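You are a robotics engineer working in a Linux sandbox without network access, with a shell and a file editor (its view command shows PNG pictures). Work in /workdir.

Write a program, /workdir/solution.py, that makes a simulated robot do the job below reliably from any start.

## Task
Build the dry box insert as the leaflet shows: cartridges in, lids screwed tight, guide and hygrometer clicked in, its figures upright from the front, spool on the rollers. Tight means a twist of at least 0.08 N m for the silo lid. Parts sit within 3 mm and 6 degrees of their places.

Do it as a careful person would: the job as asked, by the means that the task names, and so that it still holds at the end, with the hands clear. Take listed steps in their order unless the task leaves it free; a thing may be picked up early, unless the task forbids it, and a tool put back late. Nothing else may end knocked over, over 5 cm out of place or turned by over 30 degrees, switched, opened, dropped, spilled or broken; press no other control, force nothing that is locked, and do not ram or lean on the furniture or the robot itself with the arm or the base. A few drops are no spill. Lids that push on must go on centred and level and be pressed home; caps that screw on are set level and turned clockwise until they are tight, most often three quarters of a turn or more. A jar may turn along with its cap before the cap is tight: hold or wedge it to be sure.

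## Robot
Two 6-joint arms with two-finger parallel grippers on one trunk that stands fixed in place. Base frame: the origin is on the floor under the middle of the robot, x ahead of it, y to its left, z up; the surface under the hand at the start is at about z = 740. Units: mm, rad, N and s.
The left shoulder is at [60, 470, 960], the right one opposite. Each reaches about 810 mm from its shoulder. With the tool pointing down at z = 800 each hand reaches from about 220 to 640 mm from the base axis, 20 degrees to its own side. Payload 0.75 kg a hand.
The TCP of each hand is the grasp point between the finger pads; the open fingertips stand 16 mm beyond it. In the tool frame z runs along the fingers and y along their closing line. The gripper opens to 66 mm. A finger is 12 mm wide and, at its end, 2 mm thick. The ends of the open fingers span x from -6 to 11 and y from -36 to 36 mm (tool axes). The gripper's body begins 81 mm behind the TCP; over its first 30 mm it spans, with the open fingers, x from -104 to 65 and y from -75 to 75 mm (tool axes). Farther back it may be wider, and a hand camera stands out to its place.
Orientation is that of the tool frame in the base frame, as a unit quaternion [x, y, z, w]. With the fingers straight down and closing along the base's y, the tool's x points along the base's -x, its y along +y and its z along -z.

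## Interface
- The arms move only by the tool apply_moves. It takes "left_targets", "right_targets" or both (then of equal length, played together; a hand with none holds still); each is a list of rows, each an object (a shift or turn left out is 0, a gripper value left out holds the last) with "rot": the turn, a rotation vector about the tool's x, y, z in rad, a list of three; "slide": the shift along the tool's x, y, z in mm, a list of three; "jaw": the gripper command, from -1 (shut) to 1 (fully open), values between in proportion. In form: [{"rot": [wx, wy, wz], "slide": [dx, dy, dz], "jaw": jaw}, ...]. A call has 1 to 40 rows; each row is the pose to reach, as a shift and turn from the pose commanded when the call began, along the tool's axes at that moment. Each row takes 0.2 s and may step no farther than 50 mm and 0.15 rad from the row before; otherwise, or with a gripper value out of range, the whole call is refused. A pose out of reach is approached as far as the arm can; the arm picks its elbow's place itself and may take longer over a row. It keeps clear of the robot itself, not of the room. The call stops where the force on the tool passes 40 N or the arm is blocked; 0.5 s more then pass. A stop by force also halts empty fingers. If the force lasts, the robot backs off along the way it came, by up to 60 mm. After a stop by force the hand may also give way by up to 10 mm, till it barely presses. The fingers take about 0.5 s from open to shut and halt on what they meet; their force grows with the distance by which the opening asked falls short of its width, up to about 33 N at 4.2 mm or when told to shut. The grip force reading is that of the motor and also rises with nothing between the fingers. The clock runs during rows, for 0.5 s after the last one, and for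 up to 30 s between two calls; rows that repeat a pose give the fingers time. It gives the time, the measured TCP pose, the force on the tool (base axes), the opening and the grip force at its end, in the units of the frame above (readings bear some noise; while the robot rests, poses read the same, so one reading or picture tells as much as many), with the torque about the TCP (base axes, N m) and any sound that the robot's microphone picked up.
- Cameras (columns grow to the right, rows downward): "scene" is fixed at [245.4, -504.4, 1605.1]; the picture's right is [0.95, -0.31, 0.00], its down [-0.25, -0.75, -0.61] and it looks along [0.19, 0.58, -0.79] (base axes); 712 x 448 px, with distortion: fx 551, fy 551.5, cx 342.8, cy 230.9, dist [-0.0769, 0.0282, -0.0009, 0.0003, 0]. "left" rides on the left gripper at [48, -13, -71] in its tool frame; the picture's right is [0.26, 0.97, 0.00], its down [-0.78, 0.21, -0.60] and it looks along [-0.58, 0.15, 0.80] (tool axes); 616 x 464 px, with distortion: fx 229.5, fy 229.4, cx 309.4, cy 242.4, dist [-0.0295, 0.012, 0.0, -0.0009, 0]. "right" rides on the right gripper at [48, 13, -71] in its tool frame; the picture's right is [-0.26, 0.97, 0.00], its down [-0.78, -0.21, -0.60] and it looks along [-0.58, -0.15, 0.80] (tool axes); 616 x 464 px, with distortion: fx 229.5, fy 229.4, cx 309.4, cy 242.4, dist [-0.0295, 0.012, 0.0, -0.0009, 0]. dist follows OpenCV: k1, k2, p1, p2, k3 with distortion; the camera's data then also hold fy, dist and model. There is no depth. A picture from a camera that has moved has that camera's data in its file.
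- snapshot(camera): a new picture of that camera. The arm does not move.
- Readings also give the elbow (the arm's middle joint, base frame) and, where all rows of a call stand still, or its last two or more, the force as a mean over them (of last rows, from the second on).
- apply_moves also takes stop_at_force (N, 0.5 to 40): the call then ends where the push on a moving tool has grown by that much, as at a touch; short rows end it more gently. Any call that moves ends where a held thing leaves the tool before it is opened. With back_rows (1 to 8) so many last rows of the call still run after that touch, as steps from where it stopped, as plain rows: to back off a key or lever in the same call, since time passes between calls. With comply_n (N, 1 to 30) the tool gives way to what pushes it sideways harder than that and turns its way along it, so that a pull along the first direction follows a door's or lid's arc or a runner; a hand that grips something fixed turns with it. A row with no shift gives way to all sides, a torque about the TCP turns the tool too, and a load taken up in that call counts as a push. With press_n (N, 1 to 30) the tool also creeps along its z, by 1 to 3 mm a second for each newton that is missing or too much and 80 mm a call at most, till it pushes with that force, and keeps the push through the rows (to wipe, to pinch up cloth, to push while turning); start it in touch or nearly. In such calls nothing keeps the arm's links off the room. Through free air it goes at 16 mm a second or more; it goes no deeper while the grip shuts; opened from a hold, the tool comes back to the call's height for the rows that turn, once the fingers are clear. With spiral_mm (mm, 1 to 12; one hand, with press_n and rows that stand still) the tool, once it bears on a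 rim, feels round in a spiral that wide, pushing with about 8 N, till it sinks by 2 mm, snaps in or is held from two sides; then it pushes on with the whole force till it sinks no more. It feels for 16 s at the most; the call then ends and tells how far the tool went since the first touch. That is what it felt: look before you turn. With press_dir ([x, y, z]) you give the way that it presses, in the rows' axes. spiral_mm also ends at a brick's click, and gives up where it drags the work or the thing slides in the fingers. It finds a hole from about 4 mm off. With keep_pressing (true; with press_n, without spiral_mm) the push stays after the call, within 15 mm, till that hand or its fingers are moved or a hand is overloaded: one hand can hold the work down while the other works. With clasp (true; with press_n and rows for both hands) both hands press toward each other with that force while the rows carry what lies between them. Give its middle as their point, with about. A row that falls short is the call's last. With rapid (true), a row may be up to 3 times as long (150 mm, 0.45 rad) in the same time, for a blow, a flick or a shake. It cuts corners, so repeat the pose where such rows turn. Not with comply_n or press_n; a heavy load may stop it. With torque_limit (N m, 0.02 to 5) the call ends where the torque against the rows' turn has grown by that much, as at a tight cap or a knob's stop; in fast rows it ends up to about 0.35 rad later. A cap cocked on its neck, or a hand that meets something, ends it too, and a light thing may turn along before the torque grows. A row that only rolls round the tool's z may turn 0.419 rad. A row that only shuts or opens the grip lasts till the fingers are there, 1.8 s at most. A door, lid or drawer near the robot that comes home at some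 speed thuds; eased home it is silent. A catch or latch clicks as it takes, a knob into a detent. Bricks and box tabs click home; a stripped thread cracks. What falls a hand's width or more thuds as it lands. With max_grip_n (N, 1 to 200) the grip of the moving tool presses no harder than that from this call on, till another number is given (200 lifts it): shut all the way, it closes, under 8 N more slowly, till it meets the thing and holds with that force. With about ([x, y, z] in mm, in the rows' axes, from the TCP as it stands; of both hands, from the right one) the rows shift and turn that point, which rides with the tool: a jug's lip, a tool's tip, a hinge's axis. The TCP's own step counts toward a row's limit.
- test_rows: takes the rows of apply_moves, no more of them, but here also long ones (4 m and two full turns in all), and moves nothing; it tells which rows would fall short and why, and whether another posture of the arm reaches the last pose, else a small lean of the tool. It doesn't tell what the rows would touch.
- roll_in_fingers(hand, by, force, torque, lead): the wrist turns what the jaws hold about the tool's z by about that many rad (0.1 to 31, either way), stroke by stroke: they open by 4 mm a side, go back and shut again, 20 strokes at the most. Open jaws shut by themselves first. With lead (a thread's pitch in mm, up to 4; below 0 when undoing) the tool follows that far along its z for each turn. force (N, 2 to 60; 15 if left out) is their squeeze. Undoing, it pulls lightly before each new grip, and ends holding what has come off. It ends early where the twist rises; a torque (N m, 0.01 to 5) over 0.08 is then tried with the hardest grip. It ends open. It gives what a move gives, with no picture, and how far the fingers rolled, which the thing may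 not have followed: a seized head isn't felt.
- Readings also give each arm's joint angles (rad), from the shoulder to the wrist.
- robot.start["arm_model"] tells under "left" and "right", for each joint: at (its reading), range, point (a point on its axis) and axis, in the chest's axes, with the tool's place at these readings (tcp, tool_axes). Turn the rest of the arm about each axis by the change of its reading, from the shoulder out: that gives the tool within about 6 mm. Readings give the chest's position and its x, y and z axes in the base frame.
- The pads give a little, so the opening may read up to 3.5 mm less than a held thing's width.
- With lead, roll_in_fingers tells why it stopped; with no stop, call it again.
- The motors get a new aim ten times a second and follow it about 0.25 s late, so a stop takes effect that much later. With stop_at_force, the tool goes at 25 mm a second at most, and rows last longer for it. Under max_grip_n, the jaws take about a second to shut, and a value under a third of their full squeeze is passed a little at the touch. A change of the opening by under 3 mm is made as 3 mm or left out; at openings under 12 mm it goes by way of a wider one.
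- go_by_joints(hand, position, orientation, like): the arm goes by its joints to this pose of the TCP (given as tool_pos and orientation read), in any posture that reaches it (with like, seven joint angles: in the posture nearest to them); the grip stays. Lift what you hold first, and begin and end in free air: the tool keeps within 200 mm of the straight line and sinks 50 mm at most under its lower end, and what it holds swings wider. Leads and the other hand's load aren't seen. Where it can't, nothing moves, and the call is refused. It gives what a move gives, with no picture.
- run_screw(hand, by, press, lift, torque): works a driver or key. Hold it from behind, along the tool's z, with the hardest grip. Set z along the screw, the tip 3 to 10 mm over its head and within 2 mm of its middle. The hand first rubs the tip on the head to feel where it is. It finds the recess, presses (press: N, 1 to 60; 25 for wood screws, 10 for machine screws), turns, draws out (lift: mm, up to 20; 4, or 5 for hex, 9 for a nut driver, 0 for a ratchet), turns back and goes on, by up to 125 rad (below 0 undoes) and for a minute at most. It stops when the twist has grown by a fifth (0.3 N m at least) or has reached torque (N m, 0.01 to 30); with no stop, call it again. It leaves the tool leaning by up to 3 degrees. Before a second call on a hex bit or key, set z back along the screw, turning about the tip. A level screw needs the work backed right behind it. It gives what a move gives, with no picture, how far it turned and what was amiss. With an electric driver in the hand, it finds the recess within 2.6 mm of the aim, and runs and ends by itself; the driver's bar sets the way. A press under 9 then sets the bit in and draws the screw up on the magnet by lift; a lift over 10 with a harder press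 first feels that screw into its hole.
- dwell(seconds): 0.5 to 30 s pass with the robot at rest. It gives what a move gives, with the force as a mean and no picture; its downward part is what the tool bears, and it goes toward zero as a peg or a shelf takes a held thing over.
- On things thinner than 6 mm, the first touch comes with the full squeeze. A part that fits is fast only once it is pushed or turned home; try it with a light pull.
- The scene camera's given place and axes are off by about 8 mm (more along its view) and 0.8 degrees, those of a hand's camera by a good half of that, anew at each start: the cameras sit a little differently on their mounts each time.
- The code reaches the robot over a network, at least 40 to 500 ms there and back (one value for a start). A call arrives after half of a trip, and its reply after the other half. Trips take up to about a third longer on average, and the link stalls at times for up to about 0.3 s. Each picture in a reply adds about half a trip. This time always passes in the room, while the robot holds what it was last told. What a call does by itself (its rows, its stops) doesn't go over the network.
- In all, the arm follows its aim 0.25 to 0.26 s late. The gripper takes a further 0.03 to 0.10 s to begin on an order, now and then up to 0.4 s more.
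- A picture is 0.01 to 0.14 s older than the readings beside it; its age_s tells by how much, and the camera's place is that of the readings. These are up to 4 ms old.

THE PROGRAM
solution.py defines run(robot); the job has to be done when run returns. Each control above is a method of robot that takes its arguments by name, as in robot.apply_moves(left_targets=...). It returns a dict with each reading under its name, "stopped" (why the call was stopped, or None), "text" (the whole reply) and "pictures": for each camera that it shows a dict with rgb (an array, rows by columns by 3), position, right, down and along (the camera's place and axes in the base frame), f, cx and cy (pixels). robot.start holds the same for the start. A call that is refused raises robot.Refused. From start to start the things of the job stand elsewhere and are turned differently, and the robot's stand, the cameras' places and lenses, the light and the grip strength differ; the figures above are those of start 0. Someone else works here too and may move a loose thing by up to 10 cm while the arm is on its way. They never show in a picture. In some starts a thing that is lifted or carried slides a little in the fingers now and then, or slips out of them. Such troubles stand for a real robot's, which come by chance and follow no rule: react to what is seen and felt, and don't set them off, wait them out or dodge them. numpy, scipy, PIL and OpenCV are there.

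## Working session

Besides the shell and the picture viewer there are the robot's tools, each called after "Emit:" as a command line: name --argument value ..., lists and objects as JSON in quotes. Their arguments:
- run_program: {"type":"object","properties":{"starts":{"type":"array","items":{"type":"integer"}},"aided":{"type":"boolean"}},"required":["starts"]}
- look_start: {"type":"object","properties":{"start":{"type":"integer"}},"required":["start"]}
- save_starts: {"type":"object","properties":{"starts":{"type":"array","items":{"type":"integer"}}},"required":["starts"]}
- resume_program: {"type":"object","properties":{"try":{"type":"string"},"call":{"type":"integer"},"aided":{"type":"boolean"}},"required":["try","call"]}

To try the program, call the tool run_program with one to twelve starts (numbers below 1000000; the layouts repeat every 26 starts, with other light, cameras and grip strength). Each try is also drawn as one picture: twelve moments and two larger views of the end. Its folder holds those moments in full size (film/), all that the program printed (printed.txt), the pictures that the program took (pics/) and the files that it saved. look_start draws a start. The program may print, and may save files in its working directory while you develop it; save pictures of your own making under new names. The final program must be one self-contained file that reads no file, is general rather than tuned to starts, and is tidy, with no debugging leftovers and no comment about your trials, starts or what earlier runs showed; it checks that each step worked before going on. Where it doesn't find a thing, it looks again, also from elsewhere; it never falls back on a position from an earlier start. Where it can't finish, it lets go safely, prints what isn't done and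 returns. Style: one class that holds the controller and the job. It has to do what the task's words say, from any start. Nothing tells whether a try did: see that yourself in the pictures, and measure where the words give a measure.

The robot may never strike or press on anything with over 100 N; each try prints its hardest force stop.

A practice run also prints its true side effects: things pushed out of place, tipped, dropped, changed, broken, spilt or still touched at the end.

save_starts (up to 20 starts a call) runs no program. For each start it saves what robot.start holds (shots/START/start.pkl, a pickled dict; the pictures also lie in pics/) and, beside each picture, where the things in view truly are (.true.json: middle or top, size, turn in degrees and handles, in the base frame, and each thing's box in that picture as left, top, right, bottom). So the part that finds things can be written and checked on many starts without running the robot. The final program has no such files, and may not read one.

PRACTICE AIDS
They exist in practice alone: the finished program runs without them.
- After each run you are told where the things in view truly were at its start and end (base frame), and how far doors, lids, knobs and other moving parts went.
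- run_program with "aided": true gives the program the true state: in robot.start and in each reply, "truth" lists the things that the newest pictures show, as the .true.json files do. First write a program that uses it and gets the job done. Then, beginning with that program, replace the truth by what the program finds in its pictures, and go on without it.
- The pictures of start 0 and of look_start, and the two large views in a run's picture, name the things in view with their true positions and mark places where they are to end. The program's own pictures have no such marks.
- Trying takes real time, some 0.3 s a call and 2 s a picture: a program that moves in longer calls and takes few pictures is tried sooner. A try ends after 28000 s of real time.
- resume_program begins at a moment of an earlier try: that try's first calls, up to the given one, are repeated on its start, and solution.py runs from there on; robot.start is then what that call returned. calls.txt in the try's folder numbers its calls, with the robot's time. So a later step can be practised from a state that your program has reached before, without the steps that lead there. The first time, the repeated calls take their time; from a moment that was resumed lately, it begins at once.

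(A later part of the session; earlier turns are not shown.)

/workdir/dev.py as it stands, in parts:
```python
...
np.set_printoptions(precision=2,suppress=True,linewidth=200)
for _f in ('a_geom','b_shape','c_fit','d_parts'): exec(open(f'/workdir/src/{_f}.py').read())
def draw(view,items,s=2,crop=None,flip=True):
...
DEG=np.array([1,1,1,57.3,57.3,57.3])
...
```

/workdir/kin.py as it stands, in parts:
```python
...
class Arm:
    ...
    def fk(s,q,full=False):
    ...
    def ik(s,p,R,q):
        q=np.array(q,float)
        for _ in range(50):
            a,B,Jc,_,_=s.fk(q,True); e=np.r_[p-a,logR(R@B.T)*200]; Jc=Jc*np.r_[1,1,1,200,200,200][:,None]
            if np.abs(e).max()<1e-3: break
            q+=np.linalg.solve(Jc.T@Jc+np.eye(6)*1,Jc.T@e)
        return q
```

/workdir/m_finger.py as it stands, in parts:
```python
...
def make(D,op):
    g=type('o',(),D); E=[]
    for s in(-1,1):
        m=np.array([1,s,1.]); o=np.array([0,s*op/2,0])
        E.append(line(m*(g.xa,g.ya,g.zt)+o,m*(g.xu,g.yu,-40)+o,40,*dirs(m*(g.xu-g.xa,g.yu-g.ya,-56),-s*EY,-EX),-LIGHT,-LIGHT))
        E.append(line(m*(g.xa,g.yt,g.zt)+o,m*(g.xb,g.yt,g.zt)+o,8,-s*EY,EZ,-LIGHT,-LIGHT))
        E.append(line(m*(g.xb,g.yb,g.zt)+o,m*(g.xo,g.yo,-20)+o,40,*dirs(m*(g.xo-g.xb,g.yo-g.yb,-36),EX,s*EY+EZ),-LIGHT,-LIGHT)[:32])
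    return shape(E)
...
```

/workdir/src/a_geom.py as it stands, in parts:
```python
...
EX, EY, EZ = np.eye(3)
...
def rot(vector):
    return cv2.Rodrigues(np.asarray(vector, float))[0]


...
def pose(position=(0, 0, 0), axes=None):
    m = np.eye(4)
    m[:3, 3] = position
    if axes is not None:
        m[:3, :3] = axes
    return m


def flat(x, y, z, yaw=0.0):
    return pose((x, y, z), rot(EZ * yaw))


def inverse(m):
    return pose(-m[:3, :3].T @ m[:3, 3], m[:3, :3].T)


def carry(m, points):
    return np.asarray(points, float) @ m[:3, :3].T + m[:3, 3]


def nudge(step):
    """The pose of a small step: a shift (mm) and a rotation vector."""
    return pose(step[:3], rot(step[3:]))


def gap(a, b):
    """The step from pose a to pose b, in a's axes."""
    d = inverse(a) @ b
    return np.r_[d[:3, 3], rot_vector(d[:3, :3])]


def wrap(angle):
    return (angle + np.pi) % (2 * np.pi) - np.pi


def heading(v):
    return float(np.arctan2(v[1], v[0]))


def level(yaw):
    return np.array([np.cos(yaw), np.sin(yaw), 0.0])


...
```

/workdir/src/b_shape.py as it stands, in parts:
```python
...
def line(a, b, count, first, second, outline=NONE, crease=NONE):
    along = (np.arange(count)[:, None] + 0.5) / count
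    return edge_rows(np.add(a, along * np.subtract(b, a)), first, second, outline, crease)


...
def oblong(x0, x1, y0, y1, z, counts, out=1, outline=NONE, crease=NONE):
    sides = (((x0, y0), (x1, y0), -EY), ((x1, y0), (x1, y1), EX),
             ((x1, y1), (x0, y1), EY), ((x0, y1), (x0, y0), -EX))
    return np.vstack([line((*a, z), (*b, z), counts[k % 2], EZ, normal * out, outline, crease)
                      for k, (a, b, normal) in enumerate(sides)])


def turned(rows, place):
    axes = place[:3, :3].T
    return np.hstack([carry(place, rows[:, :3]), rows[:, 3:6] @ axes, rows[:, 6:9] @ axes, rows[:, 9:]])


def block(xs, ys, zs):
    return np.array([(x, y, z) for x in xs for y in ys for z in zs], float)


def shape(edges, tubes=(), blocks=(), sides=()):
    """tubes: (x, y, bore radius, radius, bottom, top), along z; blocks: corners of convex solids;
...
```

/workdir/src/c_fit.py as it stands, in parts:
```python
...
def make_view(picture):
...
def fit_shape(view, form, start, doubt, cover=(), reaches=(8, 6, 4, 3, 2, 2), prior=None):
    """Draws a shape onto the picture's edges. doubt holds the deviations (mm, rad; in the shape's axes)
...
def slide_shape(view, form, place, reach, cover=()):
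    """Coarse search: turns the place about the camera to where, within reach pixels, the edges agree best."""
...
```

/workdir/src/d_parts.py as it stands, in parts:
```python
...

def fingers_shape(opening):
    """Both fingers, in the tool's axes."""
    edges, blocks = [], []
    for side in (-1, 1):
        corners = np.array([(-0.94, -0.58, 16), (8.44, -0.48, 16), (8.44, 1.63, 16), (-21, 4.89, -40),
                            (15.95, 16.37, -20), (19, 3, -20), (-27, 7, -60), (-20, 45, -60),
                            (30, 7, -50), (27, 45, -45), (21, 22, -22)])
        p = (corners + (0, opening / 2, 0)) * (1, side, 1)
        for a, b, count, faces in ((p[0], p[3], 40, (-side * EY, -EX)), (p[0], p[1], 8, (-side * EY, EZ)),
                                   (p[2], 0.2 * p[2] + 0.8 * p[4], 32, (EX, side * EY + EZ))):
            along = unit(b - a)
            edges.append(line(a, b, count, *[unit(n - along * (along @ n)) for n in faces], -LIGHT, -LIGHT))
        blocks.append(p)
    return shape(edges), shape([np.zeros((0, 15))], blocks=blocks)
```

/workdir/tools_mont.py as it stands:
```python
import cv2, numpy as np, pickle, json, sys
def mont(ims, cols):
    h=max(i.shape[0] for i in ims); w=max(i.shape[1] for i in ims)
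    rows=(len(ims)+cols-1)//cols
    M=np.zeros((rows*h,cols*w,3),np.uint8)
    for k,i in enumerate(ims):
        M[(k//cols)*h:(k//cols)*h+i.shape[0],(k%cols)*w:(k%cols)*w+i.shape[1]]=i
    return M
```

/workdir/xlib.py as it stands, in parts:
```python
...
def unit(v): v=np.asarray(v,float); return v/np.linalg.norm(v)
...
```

```bash
cd /workdir
cat > an_lay.py <<'EOF'
from dev import *
def layout(n):
    T={}
    for c in('scene','left','right'):
        for t in json.load(open(f'shots/{n}/pics/000_{c}.true.json'))['things']:
            L=T.setdefault(t['name'],[])
            if not any(u['centre']==t['centre'] for u in L): L.append(t)
    return T
SL=np.array([60,470,960.]);SR=np.array([60,-470,960.])
if __name__=='__main__':
  for n in range(26):
    T=layout(n); 
    if 'sample spool' not in T: print(n,'no spool');continue
    t=T['sample spool'][0]; c=np.array(t['centre']); u=level(np.radians(t['yaw'])); a=np.cross(EZ,u)
    if a@(c-SL)<0:a=-a
    if u@(c-SL)<0:u=-u
    out=[]
    for lean in(0,5,10,15,20):
        best=(1e9,)
        for ti in range(0,61,5):
            z=-EZ*np.cos(np.radians(ti))+u*np.sin(np.radians(ti)); z=z*np.cos(np.radians(lean))+a*np.sin(np.radians(lean))
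            d=np.linalg.norm(c+EZ*55-200*z-SL)
            if d<best[0]:best=(d,ti)
        out.append('%3.0f@%2d'%best)
    hub=np.linalg.norm(c+EZ*48-200*a-SL)
    r=lambda name,S,h:[int(np.hypot(*(np.array(t['centre'])-S)[:2])) for t in T.get(name,[])]
    print(n,c[:2],int(t['yaw']),'off-axis %.0f'%np.degrees(np.arccos(a@unit((c-SL)*[1,1,0]))),out,'hub %.0f'%hub,'| rol',r('spool roller',SL,0),'gui',r('filament guide',SL,0),'cart',r('desiccant cartridge',SR,0),'lid',r('silo lid',SR,0),'hyg',r('hygrometer',SR,0))
EOF
python3 an_lay.py
```

```text
0 [617. 385.] -112 off-axis 13 ['550@55', '532@55', '515@55', '498@55', '481@55'] hub 384 | rol [454, 482] gui [442] cart [704, 419] lid [535, 592] hyg [651]
1 [673. 336.] -94 off-axis 8 ['625@45', '608@45', '590@45', '573@45', '556@45'] hub 441 | rol [512, 557] gui [472] cart [513, 493] lid [569, 556] hyg [697]
2 [715.  94.] -102 off-axis 18 ['721@60', '704@60', '687@60', '670@60', '654@60'] hub 576 | rol [472, 475] gui [474] cart [620, 407] lid [661, 495] hyg [630]
3 [696. 248.] -69 off-axis 40 ['577@60', '562@60', '548@60', '534@60', '522@60'] hub 545 | rol [489, 539] gui [443] cart [596, 402] lid [596, 586] hyg [686]
4 [710. 365.] -109 off-axis 10 ['651@50', '634@50', '616@50', '599@50', '582@50'] hub 473 | rol [341, 387] gui [300] cart [654, 534] lid [604, 491] hyg [634]
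5 [610. 145.] -113 off-axis 8 ['638@45', '621@45', '603@45', '586@45', '569@45'] hub 452 | rol [442, 444] gui [448] cart [488, 455] lid [563, 617] hyg [648]
6 [717. 240.] -83 off-axis 26 ['639@60', '622@60', '605@60', '589@60', '574@60'] hub 533 | rol [517, 555] gui [485] cart [464, 478] lid [547, 552] hyg [671]
7 [641. 314.] -98 off-axis 7 ['603@40', '586@40', '568@40', '551@40', '533@40'] hub 415 | rol [402, 425] gui [385] cart [451, 492] lid [578, 630] hyg [672]
8 [604. 293.] -94 off-axis 14 ['556@55', '539@55', '521@55', '504@55', '487@55'] hub 393 | rol [392, 410] gui [381] cart [453, 417] lid [587, 562] hyg [647]
9 [617. 222.] -92 off-axis 22 ['568@60', '551@60', '534@60', '517@60', '501@60'] hub 442 | rol [441, 482] gui [406] cart [570, 467] lid [600, 677] hyg [705]
10 [624. 230.] -123 off-axis 10 ['607@50', '589@50', '572@50', '555@50', '538@50'] hub 429 | rol [459, 514] gui [417] cart [466, 392] lid [598, 635] hyg [588]
11 [616. 279.] -101 off-axis 8 ['588@40', '570@40', '553@40', '535@40', '518@40'] hub 403 | rol [414, 453] gui [381] cart [550, 455] lid [492, 498] hyg [687]
12 [612. 237.] -53 off-axis 60 ['458@60', '447@60', '438@60', '430@60', '425@60'] hub 537 | rol [454, 505] gui [407] cart [583, 419] lid [521, 571] hyg [636]
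13 [601. 322.] -91 off-axis 14 ['545@55', '527@55', '510@55', '493@55', '476@55'] hub 383 | rol [418, 404] gui [437] cart [602, 475] lid [660, 542] hyg [629]
14 [692. 284.] -100 off-axis 6 ['660@40', '643@40', '625@40', '608@40', '591@40'] hub 471 | rol [399, 438] gui [366] cart [443, 432] lid [584, 503] hyg [673]
15 [617. 326.] -56 off-axis 48 ['460@60', '446@60', '433@60', '422@60', '412@60'] hub 477 | rol [381, 435] gui [358] cart [449, 509] lid [586, 510] hyg [659]
16 [698. 121.] -118 off-axis 1 ['735@ 5', '718@ 5', '701@ 5', '683@ 5', '666@ 5'] hub 536 | rol [424, 479] gui [372] cart [419, 458] lid [529, 439] hyg [666]
17 [622. 211.] -71 off-axis 44 ['515@60', '500@60', '486@60', '473@60', '462@60'] hub 503 | rol [396, 436] gui [364] cart [450, 505] lid [594, 442] hyg [706]
18 [597. 342.] -121 off-axis 18 ['526@60', '509@60', '492@60', '475@60', '458@60'] hub 379 | rol [418, 443] gui [400] cart [468, 401] lid [570, 474] hyg [683]
19 [676. 208.] -89 off-axis 24 ['619@60', '602@60', '586@60', '569@60', '554@60'] hub 503 | rol [539, 546] gui [539] cart [463, 357] lid [534, 504] hyg [653]
20 [626. 330.] -74 off-axis 30 ['519@60', '502@60', '486@60', '470@60', '455@60'] hub 433 | rol [409, 456] gui [365] cart [466, 437] lid [576, 535] hyg [649]
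21 [673. 118.] -68 off-axis 52 ['581@60', '568@60', '557@60', '547@60', '539@60'] hub 612 | rol [534, 568] gui [514] cart [635, 374] lid [447, 550] hyg [675]
22 [597.  77.] -116 off-axis 10 ['657@55', '640@55', '622@55', '605@55', '588@55'] hub 480 | rol [488, 529] gui [451] cart [547, 362] lid [430, 557] hyg [617]
23 [599. 284.] -118 off-axis 9 ['568@45', '551@45', '533@45', '516@45', '499@45'] hub 386 | rol [436, 452] gui [427] cart [600, 424] lid [554, 491] hyg [646]
24 [575. 327.] -90 off-axis 16 ['516@60', '499@60', '481@60', '464@60', '447@60'] hub 359 | rol [413, 447] gui [403] cart [516, 438] lid [600, 530] hyg [666]
25 [589. 312.] -110 off-axis 3 ['561@20', '544@20', '526@20', '509@20', '491@20'] hub 366 | rol [404, 452] gui [359] cart [516, 384] lid [601, 510] hyg [657]
```

```bash
cd /workdir; cat > an_k.py <<'EOF'
from dev import *
import kin
for run,n in(('006_start7',7),('006_start9',9)):
    M=pickle.load(open(f'runs/{run}/moves.pkl','rb')); s=pickle.load(open(f'shots/{n}/start.pkl','rb'))
    for h in('left','right'):
        A=kin.Arm(s['arm_model'][h],np.array([0,0,960.])); D=[];T=[];Q=[]
        for m in M:
            if m['h']!=h: continue
            r=m['read']; q=np.array(r[h+'_joint angles'])[kin.J]; qc=A.ik(m['p'],m['R'],q); Jc=A.fk(q,True)[2]
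            if np.abs(qc-q).max()>.06: continue
            D.append(qc-q); T.append(Jc.T@np.r_[np.array(r[h+'_ft_force'])/1000,r[h+'_wrist_torque']]); Q.append(q)
        D=np.array(D);T=np.array(T)
        print(n,h,len(D))
        for j in range(6):
            a,b=np.polyfit(D[:,j],T[:,j],1); print('   j',j,'K %.1f  b %.2f res %.2f Nm, range %.2f..%.2f'%(-a,b,np.std(T[:,j]-a*D[:,j]-b),T[:,j].min(),T[:,j].max()))
print(M[-4]['read'])
L=pickle.load(open(f'runs/{run}/log.pkl','rb')); print({k:v for k,v in L[12]['pic'].items() if k!='rgb'})
EOF
python3 an_k.py; tail -5 runs/006_start9/calls.txt; ls -la --time-style=full-iso runs/006_start9 runs/006_start7 | head -30
```

```text
7 left 99
   j 0 K 13.1  b -0.01 res 0.30 Nm, range -0.82..1.42
   j 1 K 18.0  b 0.04 res 0.79 Nm, range -2.37..1.97
   j 2 K 166.6  b 0.43 res 1.12 Nm, range -4.27..2.99
   j 3 K -1.6  b 0.02 res 0.10 Nm, range -0.31..0.23
   j 4 K -86.1  b 0.14 res 1.03 Nm, range -2.50..2.13
   j 5 K 0.5  b 0.00 res 0.02 Nm, range -0.06..0.05
7 right 93
   j 0 K 20.2  b -0.03 res 0.28 Nm, range -0.62..1.17
   j 1 K 18.6  b 0.20 res 0.75 Nm, range -1.37..1.85
   j 2 K 187.7  b 0.22 res 0.99 Nm, range -2.46..3.18
   j 3 K 6.9  b -0.03 res 0.09 Nm, range -0.34..0.23
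   j 4 K -126.5  b 0.07 res 0.87 Nm, range -1.77..2.37
   j 5 K 0.3  b 0.01 res 0.02 Nm, range -0.06..0.06
9 left 99
   j 0 K 21.2  b -0.03 res 0.34 Nm, range -0.93..1.45
   j 1 K 12.2  b 0.22 res 0.94 Nm, range -3.24..1.88
   j 2 K 205.5  b -0.67 res 0.85 Nm, range -4.62..3.30
   j 3 K 0.7  b 0.00 res 0.12 Nm, range -0.31..0.49
   j 4 K -191.7  b -0.44 res 0.94 Nm, range -2.04..2.71
   j 5 K 2.1  b -0.01 res 0.03 Nm, range -0.17..0.07
9 right 93
   j 0 K 23.0  b 0.07 res 0.27 Nm, range -0.57..1.05
   j 1 K 8.2  b 0.19 res 0.70 Nm, range -1.62..1.90
   j 2 K 221.8  b -0.23 res 0.88 Nm, range -2.85..3.05
   j 3 K 0.2  b -0.01 res 0.11 Nm, range -0.34..0.24
   j 4 K -174.2  b 0.09 res 0.98 Nm, range -2.12..2.24
   j 5 K 1.3  b -0.00 res 0.02 Nm, range -0.07..0.08
{'stopped': None, 'clock': 262.5, 'left_tool_pos': [410.3, 85.8, 782.3], 'left_orientation': [0.424, 0.906, -0.004, 0.006], 'left_ft_force': [-4.4, 3.9, 5.2], 'left_mean force': [-2.18, 2.02, 4.53], 'left_wrist_torque': [-0.47, 0.2, -0.04], 'left_opening': 36.8, 'left_gripper_force': 33.5, 'left_joint angles': [0.831, 0.792, 0.0, 1.288, 0.003, 1.049, -0.047], 'left_elbow': [232.1, 282.1, 1127.9], 'right_tool_pos': [330.1, -448.9, 948.4], 'right_orientation': [-0.001, 1.0, 0.005, -0.004], 'right_ft_force': [5.1, 0.2, -1.1], 'right_mean force': [4.15, 0.39, -0.72], 'right_wrist_torque': [-0.03, -0.08, -0.01], 'right_opening': 66.0, 'right_gripper_force': 0.1, 'right_joint angles': [0.07, -0.208, 0.0, 2.182, 0.012, 1.175, 0.063], 'right_elbow': [56.0, -469.9, 1266.0], "left joints allow a turn about the tool's z of": [2.967, -2.967], 'chest position': [-0.1, -0.1, 960.1], 'chest axes': [[1.0, 0.0, 0.0001], [0.0, 1.0, 0.0], [-0.0001, 0.0, 1.0]]}
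{'position': array([491.4, 145.4, 915.1]), 'right': array([ 0.89, -0.45, -0.12]), 'down': array([-0.08, -0.41,  0.91]), 'along': array([-0.46, -0.79, -0.4 ]), 'f': 229.5, 'cx': 309.4, 'cy': 242.4, 'fy': 229.4, 'dist': array([-0.03,  0.01,  0.  , -0.  ,  0.  ]), 'model': 'radial', 'age_s': 0.047}
228 266.0 s apply_moves
229 266.2 s snapshot
230 268.2 s apply_moves
231 269.7 s apply_moves
232 270.0 s snapshot
runs/006_start7:
total 35492
drwxr-xr-x 4 agent agent     4096 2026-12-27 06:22:47.733976856 +0000 .
drwxr-xr-x 7 agent agent     4096 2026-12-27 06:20:53.669973972 +0000 ..
-rw-r--r-- 1 agent agent     5237 1970-01-01 00:00:00.000000000 +0000 calls.txt
drwxr-xr-x 2 agent agent     4096 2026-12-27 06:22:47.657976854 +0000 film
-rw-r--r-- 1 agent agent  1310688 1970-01-01 00:00:00.000000000 +0000 film.png
-rw-r--r-- 1 agent agent 34735113 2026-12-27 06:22:36.541976573 +0000 log.pkl
-rw-r--r-- 1 agent agent   237329 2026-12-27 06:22:36.546177350 +0000 moves.pkl
drwxr-xr-x 2 agent agent     4096 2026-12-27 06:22:36.437160545 +0000 pics
-rw-r--r-- 1 agent agent    21721 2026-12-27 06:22:35.773976554 +0000 printed.txt
-rw-r--r-- 1 agent agent     4383 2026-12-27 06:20:53.571501430 +0000 solution.py

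runs/006_start9:
total 35532
drwxr-xr-x 4 agent agent     4096 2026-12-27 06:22:59.161977145 +0000 .
drwxr-xr-x 7 agent agent     4096 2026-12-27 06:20:53.669973972 +0000 ..
-rw-r--r-- 1 agent agent     5257 1970-01-01 00:00:00.000000000 +0000 calls.txt
drwxr-xr-x 2 agent agent     4096 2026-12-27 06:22:59.089977143 +0000 film
-rw-r--r-- 1 agent agent  1344628 1970-01-01 00:00:00.000000000 +0000 film.png
-rw-r--r-- 1 agent agent 34739585 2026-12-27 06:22:47.781976857 +0000 log.pkl
-rw-r--r-- 1 agent agent   237329 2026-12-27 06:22:47.787157809 +0000 moves.pkl
drwxr-xr-x 2 agent agent     4096 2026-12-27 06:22:47.742435501 +0000 pics
-rw-r--r-- 1 agent agent    21771 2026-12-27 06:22:46.811579510 +0000 printed.txt
-rw-r--r-- 1 agent agent     4383 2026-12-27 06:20:53.677456319 +0000 solution.py
```

```bash
cd /workdir; cat > src/e_arm.py <<'EOF'


# ---------------------------------------------------------------- the arms

TABLE = 740.0
HANDS = ("left", "right")
JOINTS = [0, 1, 3, 4, 5, 6]
DOWN = np.diag([-1.0, 1.0, -1.0])
# Friction makes a joint rest short of its aim: reading minus aim after moving up (first row) or down.
LAG = np.array([[-2.5, -7.0, -8.0, -3.0, -2.0, -2.0], [2.5, 24.0, 7.0, 2.0, 5.0, 4.0]]) / 1000
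# What the readings don't tell of an arm: offsets of its joints, a shift of its base, a step at its tool.
ARM_DOUBT = np.array([0.02, 0.012, 0.012, 0.06, 0.02, 0.04, 1.5, 1.5, 3, 0.8, 0.8, 0.8, 0.004, 0.004, 0.004])


def pointing(yaw, pitch=0.0, lean=0.0):
    """Tool axes with the fingers down and the camera looking toward yaw; then the fingers are
    tipped that way by pitch, and to the left of it by lean."""
    return rot(EZ * yaw) @ rot(-EY * pitch) @ rot(EX * lean) @ DOWN


def make_arm(model, chest):
    left, _, right = np.linalg.svd(np.array(model["tool_axes"], float).T)
    return SimpleNamespace(at=np.array(model["at"])[JOINTS], limits=np.array(model["range"])[JOINTS].T,
                           points=carry(chest, np.array(model["point"])[JOINTS]),
                           axes=unit(np.array(model["axis"])[JOINTS]) @ chest[:3, :3].T,
                           tool=chest @ pose(model["tcp"], left @ right))


def forward(arm, joints):
    """The tool's pose at these joint angles, and how it moves (shift, turn) with each of them."""
    turn, shift, points, axes = np.eye(3), np.zeros(3), [], []
    for point, axis, angle in zip(arm.points, arm.axes, joints - arm.at):
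        points.append(turn @ point + shift)
        axes.append(turn @ axis)
        turn = turn @ rot(axis * angle)
        shift = points[-1] - turn @ point
    tool = pose(shift, turn) @ arm.tool
    return tool, np.hstack([np.cross(axes, tool[:3, 3] - points), axes]).T


def angle_about(axis, a, b):
    return np.arctan2(np.linalg.det([axis, a, b]), a @ b - (a @ axis) * (b @ axis))


def wrist_reach(arm, tool):
    """From the shoulder to the wrist, with the tool at this pose."""
    return tool[..., :3, 3] - np.linalg.norm(arm.tool[:3, 3] - arm.points[4]) * tool[..., :3, 2] - arm.points[1]


def backward(arm, tool, like=None):
    """Joint angles, elbow up, that bring the tool to a pose, or as near as the arm's length allows.
    Of the wrist's two ways it takes the one nearer to like."""
    upper, fore = arm.points[2] - arm.points[1], arm.points[4] - arm.points[2]
    a, b = np.linalg.norm(upper), np.linalg.norm(fore)
    reach = wrist_reach(arm, tool)
    bend = np.arccos(np.clip((reach @ reach - a * a - b * b) / (2 * a * b), -1, 0.995))
    turns = [angle_about(arm.axes[0], upper + fore, reach), 0, bend - angle_about(arm.axes[2], upper, fore)]
    swung = rot(arm.axes[0] * turns[0])
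    turns[1] = angle_about(arm.axes[1], upper + rot(arm.axes[2] * turns[2]) @ fore, swung.T @ reach)
    rest = (swung @ rot(arm.axes[1] * turns[1]) @ rot(arm.axes[2] * turns[2])).T @ tool[:3, :3] @ arm.tool[:3, :3].T
    twist_axis, pitch_axis, roll_axis = arm.axes[3:]
    pitch = np.arccos(np.clip(unit(fore) @ rest @ arm.tool[:3, 2], -1, 1))
    like = np.array([0, 0, 0, 0, 1.0, 0]) if like is None else like
    ways = []
    for sign in (1, -1):
        tip = sign * pitch - angle_about(pitch_axis, fore, arm.tool[:3, 2])
        tipped = rot(pitch_axis * tip)
        twist = angle_about(twist_axis, tipped @ roll_axis, rest @ roll_axis)
        roll = angle_about(roll_axis, pitch_axis, (rot(twist_axis * twist) @ tipped).T @ rest @ pitch_axis)
        ways.append(wrap(arm.at + (*turns, twist, tip, roll)))
    return min(ways, key=lambda joints: np.abs(joints - like)[3:5].sum())


def true_tool(arm, joints, errors):
    return pose(errors[6:9]) @ forward(arm, joints + errors[:6])[0] @ nudge(errors[9:])


def joints_for(arm, tool, errors, like=None):
    return backward(arm, pose(-errors[6:9]) @ tool @ inverse(nudge(errors[9:])), like) - errors[:6]
EOF
sed -i '1i from types import SimpleNamespace\n' src/a_geom.py; head -8 src/a_geom.py
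sed -i "s/('a_geom','b_shape','c_fit','d_parts')/('a_geom','b_shape','c_fit','d_parts','e_arm')/" dev.py
cat > t_ik.py <<'EOF'
from dev import *
s=pickle.load(open('shots/3/start.pkl','rb')); rng=np.random.default_rng(0)
for h in HANDS:
    A=make_arm(s['arm_model'][h],pose(s['chest position'],np.array(s['chest axes']).T)); E=[]; t=time.time()
    for k in range(300):
        q=rng.uniform([-1,-.3,.3,-2,-1.5,-3],[1.5,1,2.2,2,2,3]); T=forward(A,q)[0]; q2=backward(A,T,q); E.append(np.r_[np.abs(gap(T,forward(A,q2)[0]))*DEG,np.abs(q-q2).max()])
    print(np.percentile(E,[50,95,100],axis=0),(time.time()-t)/300)
EOF
python3 t_ik.py
```

```text
from types import SimpleNamespace

import cv2
import numpy as np
from scipy.spatial import ConvexHull
from scipy.spatial.transform import Rotation

EX, EY, EZ = np.eye(3)
[[0.08 0.05 0.   0.01 0.01 0.   0.  ]
 [0.14 0.12 0.03 0.04 0.06 0.   0.  ]
 [0.15 0.15 0.04 0.04 0.07 0.   3.16]] 0.0005302691459655762
[[0.08 0.05 0.01 0.02 0.01 0.   0.  ]
 [0.24 0.31 0.04 0.06 0.08 0.   0.  ]
 [0.29 0.34 0.05 0.06 0.09 0.   0.07]] 0.0005490255355834961
```

```bash
cd /workdir; python3 - <<'EOF'
p='src/e_arm.py'; s=open(p).read()
s=s.replace('''    return backward(arm, pose(-errors[6:9]) @ tool @ inverse(nudge(errors[9:])), like) - errors[:6]
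''','''    plain = pose(-errors[6:9]) @ tool @ inverse(nudge(errors[9:]))
    rough = backward(arm, plain, like)
    return backward(arm, plain @ inverse(forward(arm, rough)[0]) @ plain, rough) - errors[:6]
''')
open(p,'w').write(s)
p='src/d_parts.py'; s=open(p).read()
s=s.replace('''def fingers_shape(opening):''','''def cartridge_shape():
    return shape([arc((0, 0, 54), 14.5, 48, 1, 1, PALE), arc((0, 0, 49.8), 14.05, 48, -1, 1, -ORANGE),
                  arc((0, 0, 4.7), 14.25, 48, -1, 1, ORANGE)],
                 [(0, 0, 0, 13.8, 0, 49.8), (0, 0, 0, 14.5, 49.8, 54)], sides=[(0, 0, 14.35, 6, 49, 20, ORANGE)])


def lid_shape():
    return shape([arc((0, 0, 27.2), 22.3, 72, 1, 1, BLUE, LIGHT / 2), arc((0, 0, 1), 22.6, 72, -1, 1, BLUE)],
                 [(0, 0, 0, 22.3, 1, 27.2)], sides=[(0, 0, 22.8, 2, 25, 12, BLUE)])


def hygrometer_shape():
    return shape([arc((0, 0, 19.7), 20.3, 60, 1, 1, -LIGHT), arc((0, 0, 0), 20.25, 60, -1, 1, -LIGHT),
                  oblong(-16, 16, -9, 9, 20, (20, 12), 1, LIGHT, LIGHT)],
                 [(0, 0, 0, 20.2, 0, 19.6)], sides=[(0, 0, 20.5, 1, 19, 10, -LIGHT)])


def roller_shape():
    edges, tubes, sides = [], [(0, 0, 0, 11, -35.8, 35.8)], [(0, 0, 11.15, -24.5, 24.5, 24, PALE)]
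    for end in (-1, 1):
        edges += [arc((0, 0, end * 27.9), 15.1, 48, end, 1, PALE), arc((0, 0, end * 25.5), 15.1, 48, -end, 1, PALE),
                  arc((0, 0, end * 36), 8.1, 24, end, 1, -LIGHT, -LIGHT), arc((0, 0, end * 36), 10.8, 36, end, 1, LIGHT)]
        flange = sorted((end * 25.5, end * 27.9))
        tubes.append((0, 0, 0, 15.1, *flange))
        sides.append((0, 0, 15.1, *flange, 2, PALE))
    return shape(edges, tubes, sides=sides)


def spool_shape():
    edges, tubes = [], [(0, 0, 26, 59.3, -22.15, 22.15)]
    for end in (-1, 1):
        edges += [arc((0, 0, end * 22.15), 70.1, 120, end, 1, -LIGHT), arc((0, 0, end * 19.2), 70.1, 120, -end, 1, -LIGHT),
                  arc((0, 0, end * 22.3), 47.6, 72, end, 1, LIGHT, LIGHT),
                  arc((0, 0, end * 22.3), 33.75, 60, end, -1, LIGHT, LIGHT),
                  arc((0, 0, end * 18.7), 60.3, 90, end, 1, PURPLE, PURPLE)]
        tubes.append((0, 0, 26, 70.1, *sorted((end * 19.2, end * 22.15))))
    return shape(edges, tubes, sides=[(0, 0, 60.3, -19.2, 19.2, 12, PURPLE)])


def guide_shape():
    edges, corners = [], [block((-5.94, 5.94), (-9.75, 9.75), (0,))]
    for side in (-1, 1):
        face = pose((side * 5.94, 0, 72.25), [[0, 0, side], [side, 0, 0], [0, 1, 0]])
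        edges += [turned(arc((0, 0, 0), 9.75, 16, 1, 1, GREEN, NONE, (0, 180)), face),
                  turned(arc((0, -0.5, 0.6), 5, 18, 1, 1, ORANGE / 2, ORANGE / 2), face)]
        edges += [line((side * 5.94, y * 9.75, 22), (side * 5.94, y * 9.75, 72.25), 24, side * EX, y * EY, GREEN)
                  for y in (-1, 1)]
    for angle in np.radians(np.arange(0, 181, 20)):
        before, out, after = (rot(EX * (angle + step)) @ EY for step in (-0.175, 0, 0.175))
        ends = [72.25 * EZ + 9.75 * out + x * EX for x in (-5.94, 5.94)]
        edges.append(line(*ends, 6, before, after, GREEN))
        corners.append(ends)
    return shape(edges, blocks=[np.vstack(corners)])


def fingers_shape(opening):''')
open(p,'w').write(s)
EOF
cat > v_close.py <<'EOF'
from dev import *
L=pickle.load(open('runs/005_start13/log.pkl','rb'))
ims=[cv2.rotate(L[i]['pic']['rgb'][...,::-1],cv2.ROTATE_180) for i in map(int,sys.argv[1:])]
cv2.imwrite('v/a.png',mont(ims,2))
EOF
python3 v_close.py 22 24 27 28
```

```text
(no output)
```

View /workdir/v/a.png

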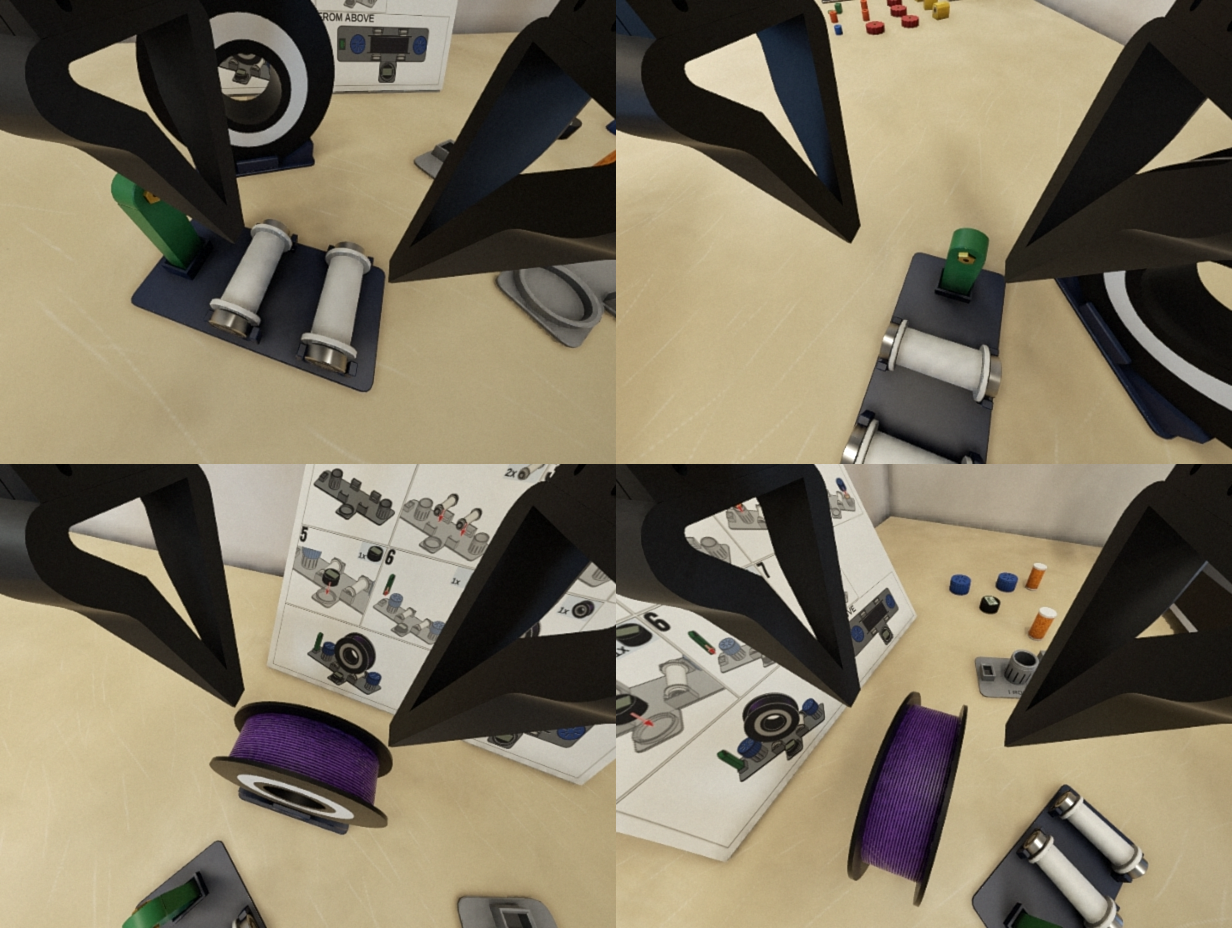

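```bash
cd /workdir; cat > src/m_control.py <<'EOF'


# ---------------------------------------------------------------- the controller and the job

class Builder:
    def __init__(self, robot):
        self.robot = robot
        start = robot.start
        chest = pose(start["chest position"], np.array(start["chest axes"]).T)
        self.arms = {hand: make_arm(start["arm_model"][hand], chest) for hand in HANDS}
        self.note(start)
        for number, (hand, arm) in enumerate(self.arms.items()):
            arm.aim, arm.lag, arm.way, arm.tried = arm.joints.copy(), LAG.copy(), np.zeros(6), np.zeros(6)
            arm.lost, arm.load, arm.jaw = False, None, 1.0
            arm.slot = slice(15 * number, 15 * number + 15)
            arm.mount = inverse(forward(arm, arm.joints)[0]) @ make_view(start["pictures"][hand])["given"]
            arm.looked = arm.joints.copy()
        # One Kalman filter holds the errors of both arms and the chassis' x, y and yaw.
        self.state = np.zeros(33)
        self.spread = np.diag(np.r_[ARM_DOUBT, ARM_DOUBT, 1, 1, 1] ** 2)
        self.forms = {kind: make() for kind, make in SHAPES.items()}

    # ------------------------------------------------------------ moving

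    def note(self, reply):
        self.reply = reply
        for hand, arm in self.arms.items():
            joints = np.array(reply[hand + "_joint angles"])[JOINTS]
            tool, rates = forward(arm, joints)
            miss = reply[hand + "_tool_pos"] - tool[:3, 3]
            arm.joints = joints + rates[:3].T @ np.linalg.solve(rates[:3] @ rates[:3].T + 1e4 * np.eye(3), miss)
            arm.opening = reply[hand + "_opening"]

    def tool(self, hand):
        arm = self.arms[hand]
        return true_tool(arm, arm.joints, self.state[arm.slot])

    def joints(self, hand, tool, like=None):
        arm = self.arms[hand]
        return joints_for(arm, tool, self.state[arm.slot], like)

    def send(self, hand, aims, **options):
        """Gives the joints these aims, one a row. Tells why the robot stopped, if it did."""
        arm = self.arms[hand]
        poses, last = [], arm.aim
        for aim in aims:
            step = gap(forward(arm, last)[0], forward(arm, aim)[0])
            count = int(max(np.linalg.norm(step[:3]) / 45, np.linalg.norm(step[3:]) / 0.14)) + 1
            poses += list(np.linspace(last, aim, count + 1)[1:])
            last = aim
        for first in range(0, len(poses), 40):
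            steps = [gap(forward(arm, arm.aim)[0], forward(arm, aim)[0]) for aim in poses[first:first + 40]]
            rows = [{"slide": step[:3].tolist(), "rot": step[3:].tolist(), "jaw": arm.jaw} for step in steps]
            self.note(self.robot.apply_moves(**{hand + "_targets": rows}, **options))
            arm.aim = poses[first:first + 40][-1]
            if self.reply["stopped"]:
                arm.aim, arm.lost = arm.joints - self.lag(arm), True
                break
        return self.reply["stopped"]

    @staticmethod
    def lag(arm):
        return arm.lag.mean(0) + arm.way * (arm.lag[0] - arm.lag[1]) / 2

    def follow(self, hand, path, free=True, **options):
        """Leads the joints through these angles, aiming ahead of each by its friction."""
        arm = self.arms[hand]
        before, at, aim, aims = arm.joints, arm.joints, arm.aim, []
        for joints in path:
            going = np.abs(joints - at) > 0.0004
            arm.way = np.where(going, np.sign(joints - at), arm.way)
            at = np.where(going, joints, at)
            aim = np.where(going, joints - self.lag(arm), aim)
            aims.append(aim)
        stopped = self.send(hand, aims, **options)
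        if free and not stopped:
            self.learn_lag(arm, np.any(np.abs(np.array(path) - before) > 0.0004, 0))
        return stopped

    def learn_lag(self, arm, moved):
        surprise = np.where(moved, arm.joints - arm.aim - self.lag(arm), 0)
        if arm.lost:
            arm.aim, arm.lost = arm.aim + surprise, False
        else:
            share = np.where(arm.way == arm.tried, 1.0, 0.3)
            arm.lag += surprise * np.where(arm.way == np.array([[1], [-1]]), 1.0, share)
        arm.tried = np.where(moved, arm.way, arm.tried)

    def route(self, hand, target, corners=(), speed=1.0):
        """Joint angles along straight lines through the corners to a tool pose, easing in and out."""
        arm = self.arms[hand]
        start, first = self.tool(hand), arm.joints
        last = self.joints(hand, target, first)
        points = np.array([start[:3, 3], *corners, target[:3, 3]])
        marks = np.r_[0, np.cumsum(np.linalg.norm(np.diff(points, axis=0), axis=1) + 1e-6)]
        span = max(marks[-1] / 40, np.abs(last - first).max() / 0.13) / speed
        count = int(span + 1.5 * np.sqrt(span)) + 1
        path = []
        for share in np.sin(np.linspace(0, np.pi / 2, count + 1)[1:]) ** 2:
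            like = first + share * (last - first)
            position = [np.interp(share * marks[-1], marks, points[:, k]) for k in range(3)]
            path.append(self.joints(hand, pose(position, true_tool(arm, like, self.state[arm.slot])[:3, :3]), like))
        return path

    def move(self, hand, target, corners=(), speed=1.0, **options):
        return self.follow(hand, self.route(hand, target, corners, speed), **options)

    def off(self, hand, target):
        step = gap(target, self.tool(hand))
        return max(np.linalg.norm(step[:3]), 80 * np.linalg.norm(step[3:]))

    def settle(self, hand, target, tolerance=0.5):
        """Moves to a pose in free air until the readings agree with it."""
        for _ in range(6):
            if self.off(hand, target) < tolerance or self.move(hand, target):
                break
        return self.off(hand, target) < 2 * tolerance

    def grip(self, hand, opening, **options):
        arm = self.arms[hand]
        arm.jaw = float(np.clip(opening / 33 - 1, -1, 1))
        self.send(hand, [arm.aim], **options)
        return arm.opening

    # ------------------------------------------------------------ seeing

    def look(self, hand):
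        arm = self.arms[hand]
        view = make_view(self.robot.snapshot(camera=hand)["pictures"][hand])
        view.update(hand=hand, joints=arm.joints, cover=[(fingers_shape(arm.opening)[1], inverse(arm.mount), 1.5)])
        # The step at the tool stands for flex that changes as the arm moves.
        keep = np.ones(33)
        keep[arm.slot][9:] = np.exp(-np.linalg.norm(arm.joints - arm.looked) / 1.5)
        fresh = np.zeros(33)
        fresh[arm.slot] = ARM_DOUBT ** 2
        self.state *= keep
        self.spread = self.spread * np.outer(keep, keep) + np.diag(fresh * (1 - keep ** 2))
        arm.looked = arm.joints
        return view

    def camera(self, view, state=None):
        arm = self.arms[view["hand"]]
        return true_tool(arm, view["joints"], (self.state if state is None else state)[arm.slot]) @ arm.mount

    def chassis(self, state=None):
        x, y, yaw = (self.state if state is None else state)[30:]
        return flat(x, y, TABLE, yaw)

    def put_chassis(self, place, shift, turn):
        self.state[30:] = *place[:2, 3], heading(place[:3, 0])
        self.spread[30:] = self.spread[:, 30:] = 0
        self.spread[30:, 30:] = np.diag([shift, shift, turn]) ** 2

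    def find_mount(self, hand):
        """Finds where the camera sits on the hand from the open fingers in its picture."""
        arm = self.arms[hand]
        view = dict(self.look(hand), cover=[])
        form, given = fingers_shape(arm.opening)[0], inverse(arm.mount)
        fits = []
        for shift in [(0, 0, 0), *(5 * np.eye(3)), *(-5 * np.eye(3))]:
            start = slide_shape(view, form, given @ pose(shift), 30)[0]
            fits.append(fit_shape(view, form, start, [4, 4, 4, 0.008, 0.008, 0.008],
                                  reaches=(16, 12, 8, 6, 4, 3, 2, 2), prior=given))
        best = max(fits, key=lambda fit: fit["count"])
        if best["share"] > 0.7:
            arm.mount = inverse(best["place"])
        return best["share"] > 0.7

    def see_chassis(self, view, cover=()):
        """Fits the chassis in a hand's picture and learns from it. Tells whether it was there."""
        def shown(state):
            return inverse(self.camera(view, state)) @ self.chassis(state)

        form, prior = self.forms["chassis"], shown(self.state)
        steps = np.diag(np.sqrt(np.diag(self.spread))) / 100
        rates = np.array([gap(prior, shown(self.state + step)) / step.sum() for step in steps]).T
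        doubt = rates @ self.spread @ rates.T + np.diag([0.15, 0.15, 0.2, 0.0015, 0.0015, 0.0007]) ** 2
        fit = fit_shape(view, form, prior, doubt, cover, (4, 3, 2, 2))
        if fit["share"] < 0.7:
            start = slide_shape(view, form, prior, 30, cover)[0]
            other = fit_shape(view, form, start, doubt, cover, (12, 8, 8, 6, 4, 3, 2, 2), prior)
            fit = max(fit, other, key=lambda one: one["count"])
        step = gap(prior, fit["place"])
        self.last_fit = fit, step @ np.linalg.solve(doubt, step)
        if fit["share"] < 0.5 or fit["count"] < 60 or step @ np.linalg.solve(doubt, step) > 80:
            return False
        gain = self.spread @ rates.T @ np.linalg.inv(doubt)
        self.state = self.state + gain @ step
        self.state = self.state + gain @ gap(shown(self.state), fit["place"])
        left = np.linalg.inv(np.linalg.inv(doubt) + fit["info"] / 2)
        self.spread = self.spread - gain @ (doubt - left) @ gain.T
        return True
EOF
cat >> src/d_parts.py <<'EOF'

SHAPES = {"chassis": chassis_shape, "roller": roller_shape, "cartridge": cartridge_shape, "lid": lid_shape,
          "hygrometer": hygrometer_shape, "guide": guide_shape, "spool": spool_shape}
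EOF
cat > build.py <<'EOF'
import sys,glob
s=''.join(open(f).read() for f in sorted(glob.glob('/workdir/src/*.py')))
for f in sys.argv[1:]: s+='\n\n'+open(f).read()
open('/workdir/solution.py','w').write(s); compile(s,'solution.py','exec'); print(len(s.splitlines()),'lines')
EOF
mkdir -p x; cat > x/base.py <<'EOF'
import pickle
np.set_printoptions(precision=1,suppress=True,linewidth=200)
DEG=np.array([1,1,1,57.3,57.3,57.3]); R=np.radians
NAMES={'insert chassis':'chassis','spool roller':'roller','desiccant cartridge':'cartridge','sample spool':'spool','silo lid':'lid','hygrometer':'hygrometer','filament guide':'guide'}
def true_things(truth):
    out=[]
    for t in truth:
        k=NAMES.get(t['name']); c=np.array(t['centre']); Y=rot(EZ*R(t['yaw']))
        if k=='chassis': P=pose(np.r_[c[:2],740]+Y@[18.5,27,0],Y)
        elif k=='roller': P=pose(c,Y@rot(EY*np.pi/2))
        elif k=='spool': P=pose(c,Y@rot(EX*np.pi/2))
        elif k: P=pose((*c[:2],t['foot_top_z'][0]),Y)
        else: continue
        out.append((k,P))
    return out
class Dev(Builder):
    def __init__(s,robot):
        s.views=[]; s.moves=[]; s.truth=true_things(robot.start.get('truth',[])); super().__init__(robot)
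    def look(s,hand):
        v=super().look(hand); s.views.append(dict(rgb=np.clip(v['image']+.5,0,255).astype(np.uint8),cam=s.camera(v),mount=s.arms[hand].mount,opening=s.arms[hand].opening,chassis=s.chassis(),**{k:v[k] for k in v if k not in('image','cover')})); return v
    def send(s,hand,aims,**o):
        a=s.arms[hand]; st=super().send(hand,aims,**o)
        s.moves.append(dict(hand=hand,aim=aims[-1],joints=a.joints,way=a.way.copy(),lag=s.lag(a),n=len(aims),o=o,read={k:v for k,v in s.reply.items() if k not in('pictures','truth')}))
        if st: print('STOP',st)
        return st
    def save(s): pickle.dump(dict(views=s.views,moves=s.moves,state=s.state,arms=s.arms),open('log.pkl','wb'))
    def force(s,h): return np.array(s.reply.get(h+'_mean force',s.reply[h+'_ft_force']))
    def aim_at(s,point,axes,back):
        return pose(np.asarray(point)-back*unit(axes@[-0.25,0,1]),axes)
    def calibrate(s,hands=HANDS):
        s.put_chassis([P for k,P in s.truth if k=='chassis'][0],8,.05); C0=s.chassis()
        for h,sg in(('left',1),('right',-1)):
            s.move(h,pose((300,sg*520,980),pointing(sg*.3)))
        for h,sg in(('left',1),('right',-1)):
            if h not in hands: continue
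            a=s.arms[h]; m=a.mount; ok=s.find_mount(h); print(h,'mount',ok,gap(m,a.mount)*DEG)
            base=heading(s.chassis()[:3,3]-a.points[1])
            for dy,pit,back in((0,0,230),(-50,15,170),(50,15,170),(0,35,150)):
                T=s.aim_at(s.chassis()[:3,3],pointing(base+R(dy),R(pit)),back); w=wrist_reach(a,T); n=np.linalg.norm(w)
                if n>585: T[:3,3]-=unit(w*[1,1,0])*(n-585)
                s.move(h,T); ok=s.see_chassis(s.look(h)); f,chi=s.last_fit
                print(' look',ok,'%.2f %d chi %.0f'%(f['share'],f['count'],chi),s.state[a.slot][:6]*1000,s.state[a.slot][6:9],'ch',gap(C0,s.chassis())[[0,1,5]]*[1,1,57.3])
            s.move(h,pose((300,sg*520,980),pointing(sg*.3)))
EOF
cat > x/e1.py <<'EOF'
def run(robot):
    b=Dev(robot); b.calibrate(); rng=np.random.default_rng(0); h='right'; a=b.arms[h]
    for k in range(8):
        T=pose((rng.uniform(260,420),rng.uniform(-300,-30),rng.uniform(850,880)),pointing(rng.uniform(-.5,1.5)))
        out=[]
        for i in range(5):
            b.move(h,T); out.append('%.2f'%b.off(h,T))
            if b.off(h,T)<.3: break
        T2=pose((0,0,-30))@T; b.move(h,T2); e=gap(T2,b.tool(h))*DEG
        print('settle',out,'down',e,'lag',(a.lag*1000).ravel())
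    b.grip(h,0)
    for xy,yaw in(((270,-330),.3),((260,-60),1.0)):
        T=pose((*xy,TABLE+16+20),pointing(yaw)); b.move(h,T,[(*xy,860)]); b.settle(h,T)
        for z in(10,4,2,0,-2,-4,-8,-12):
            T=pose((*xy,TABLE+16+z),pointing(yaw)); b.move(h,T,free=z>3); b.send(h,[a.aim]*2)
            print('z',z,(b.tool(h)[:3,3]-T[:3,3]),'F',b.force(h),b.reply[h+'_wrist_torque'],'dq',(a.joints-a.aim-b.lag(a))*1000)
        T=pose((*xy,TABLE+16+20),pointing(yaw)); b.move(h,T); print('up',b.tool(h)[:3,3]-T[:3,3])
        T2=pose((0,0,-40))@T; st=b.move(h,T2,stop_at_force=12); print(b.reply['text'][:400]); print('after',b.tool(h)[:3,3]-T[:3,3])
        lag=b.lag(a); b.follow(h,b.route(h,T),free=False); print('up',b.tool(h)[:3,3]-T[:3,3],(a.joints-a.aim-b.lag(a))*1000)
        b.move(h,pose((0,0,80))@T)
    T=pose((300,-300,880),pointing(0)); q=b.joints(h,T); F=forward(a,q)[0]
    r=robot.go_by_joints(hand=h,position=F[:3,3].tolist(),orientation=Rotation.from_matrix(F[:3,:3]).as_quat().tolist()); b.note(r); print(r['text'][:300]); print('gbj',(a.joints-q)*1000)
    b.save()
EOF
python3 build.py x/base.py x/e1.py
```

```text
768 lines
```

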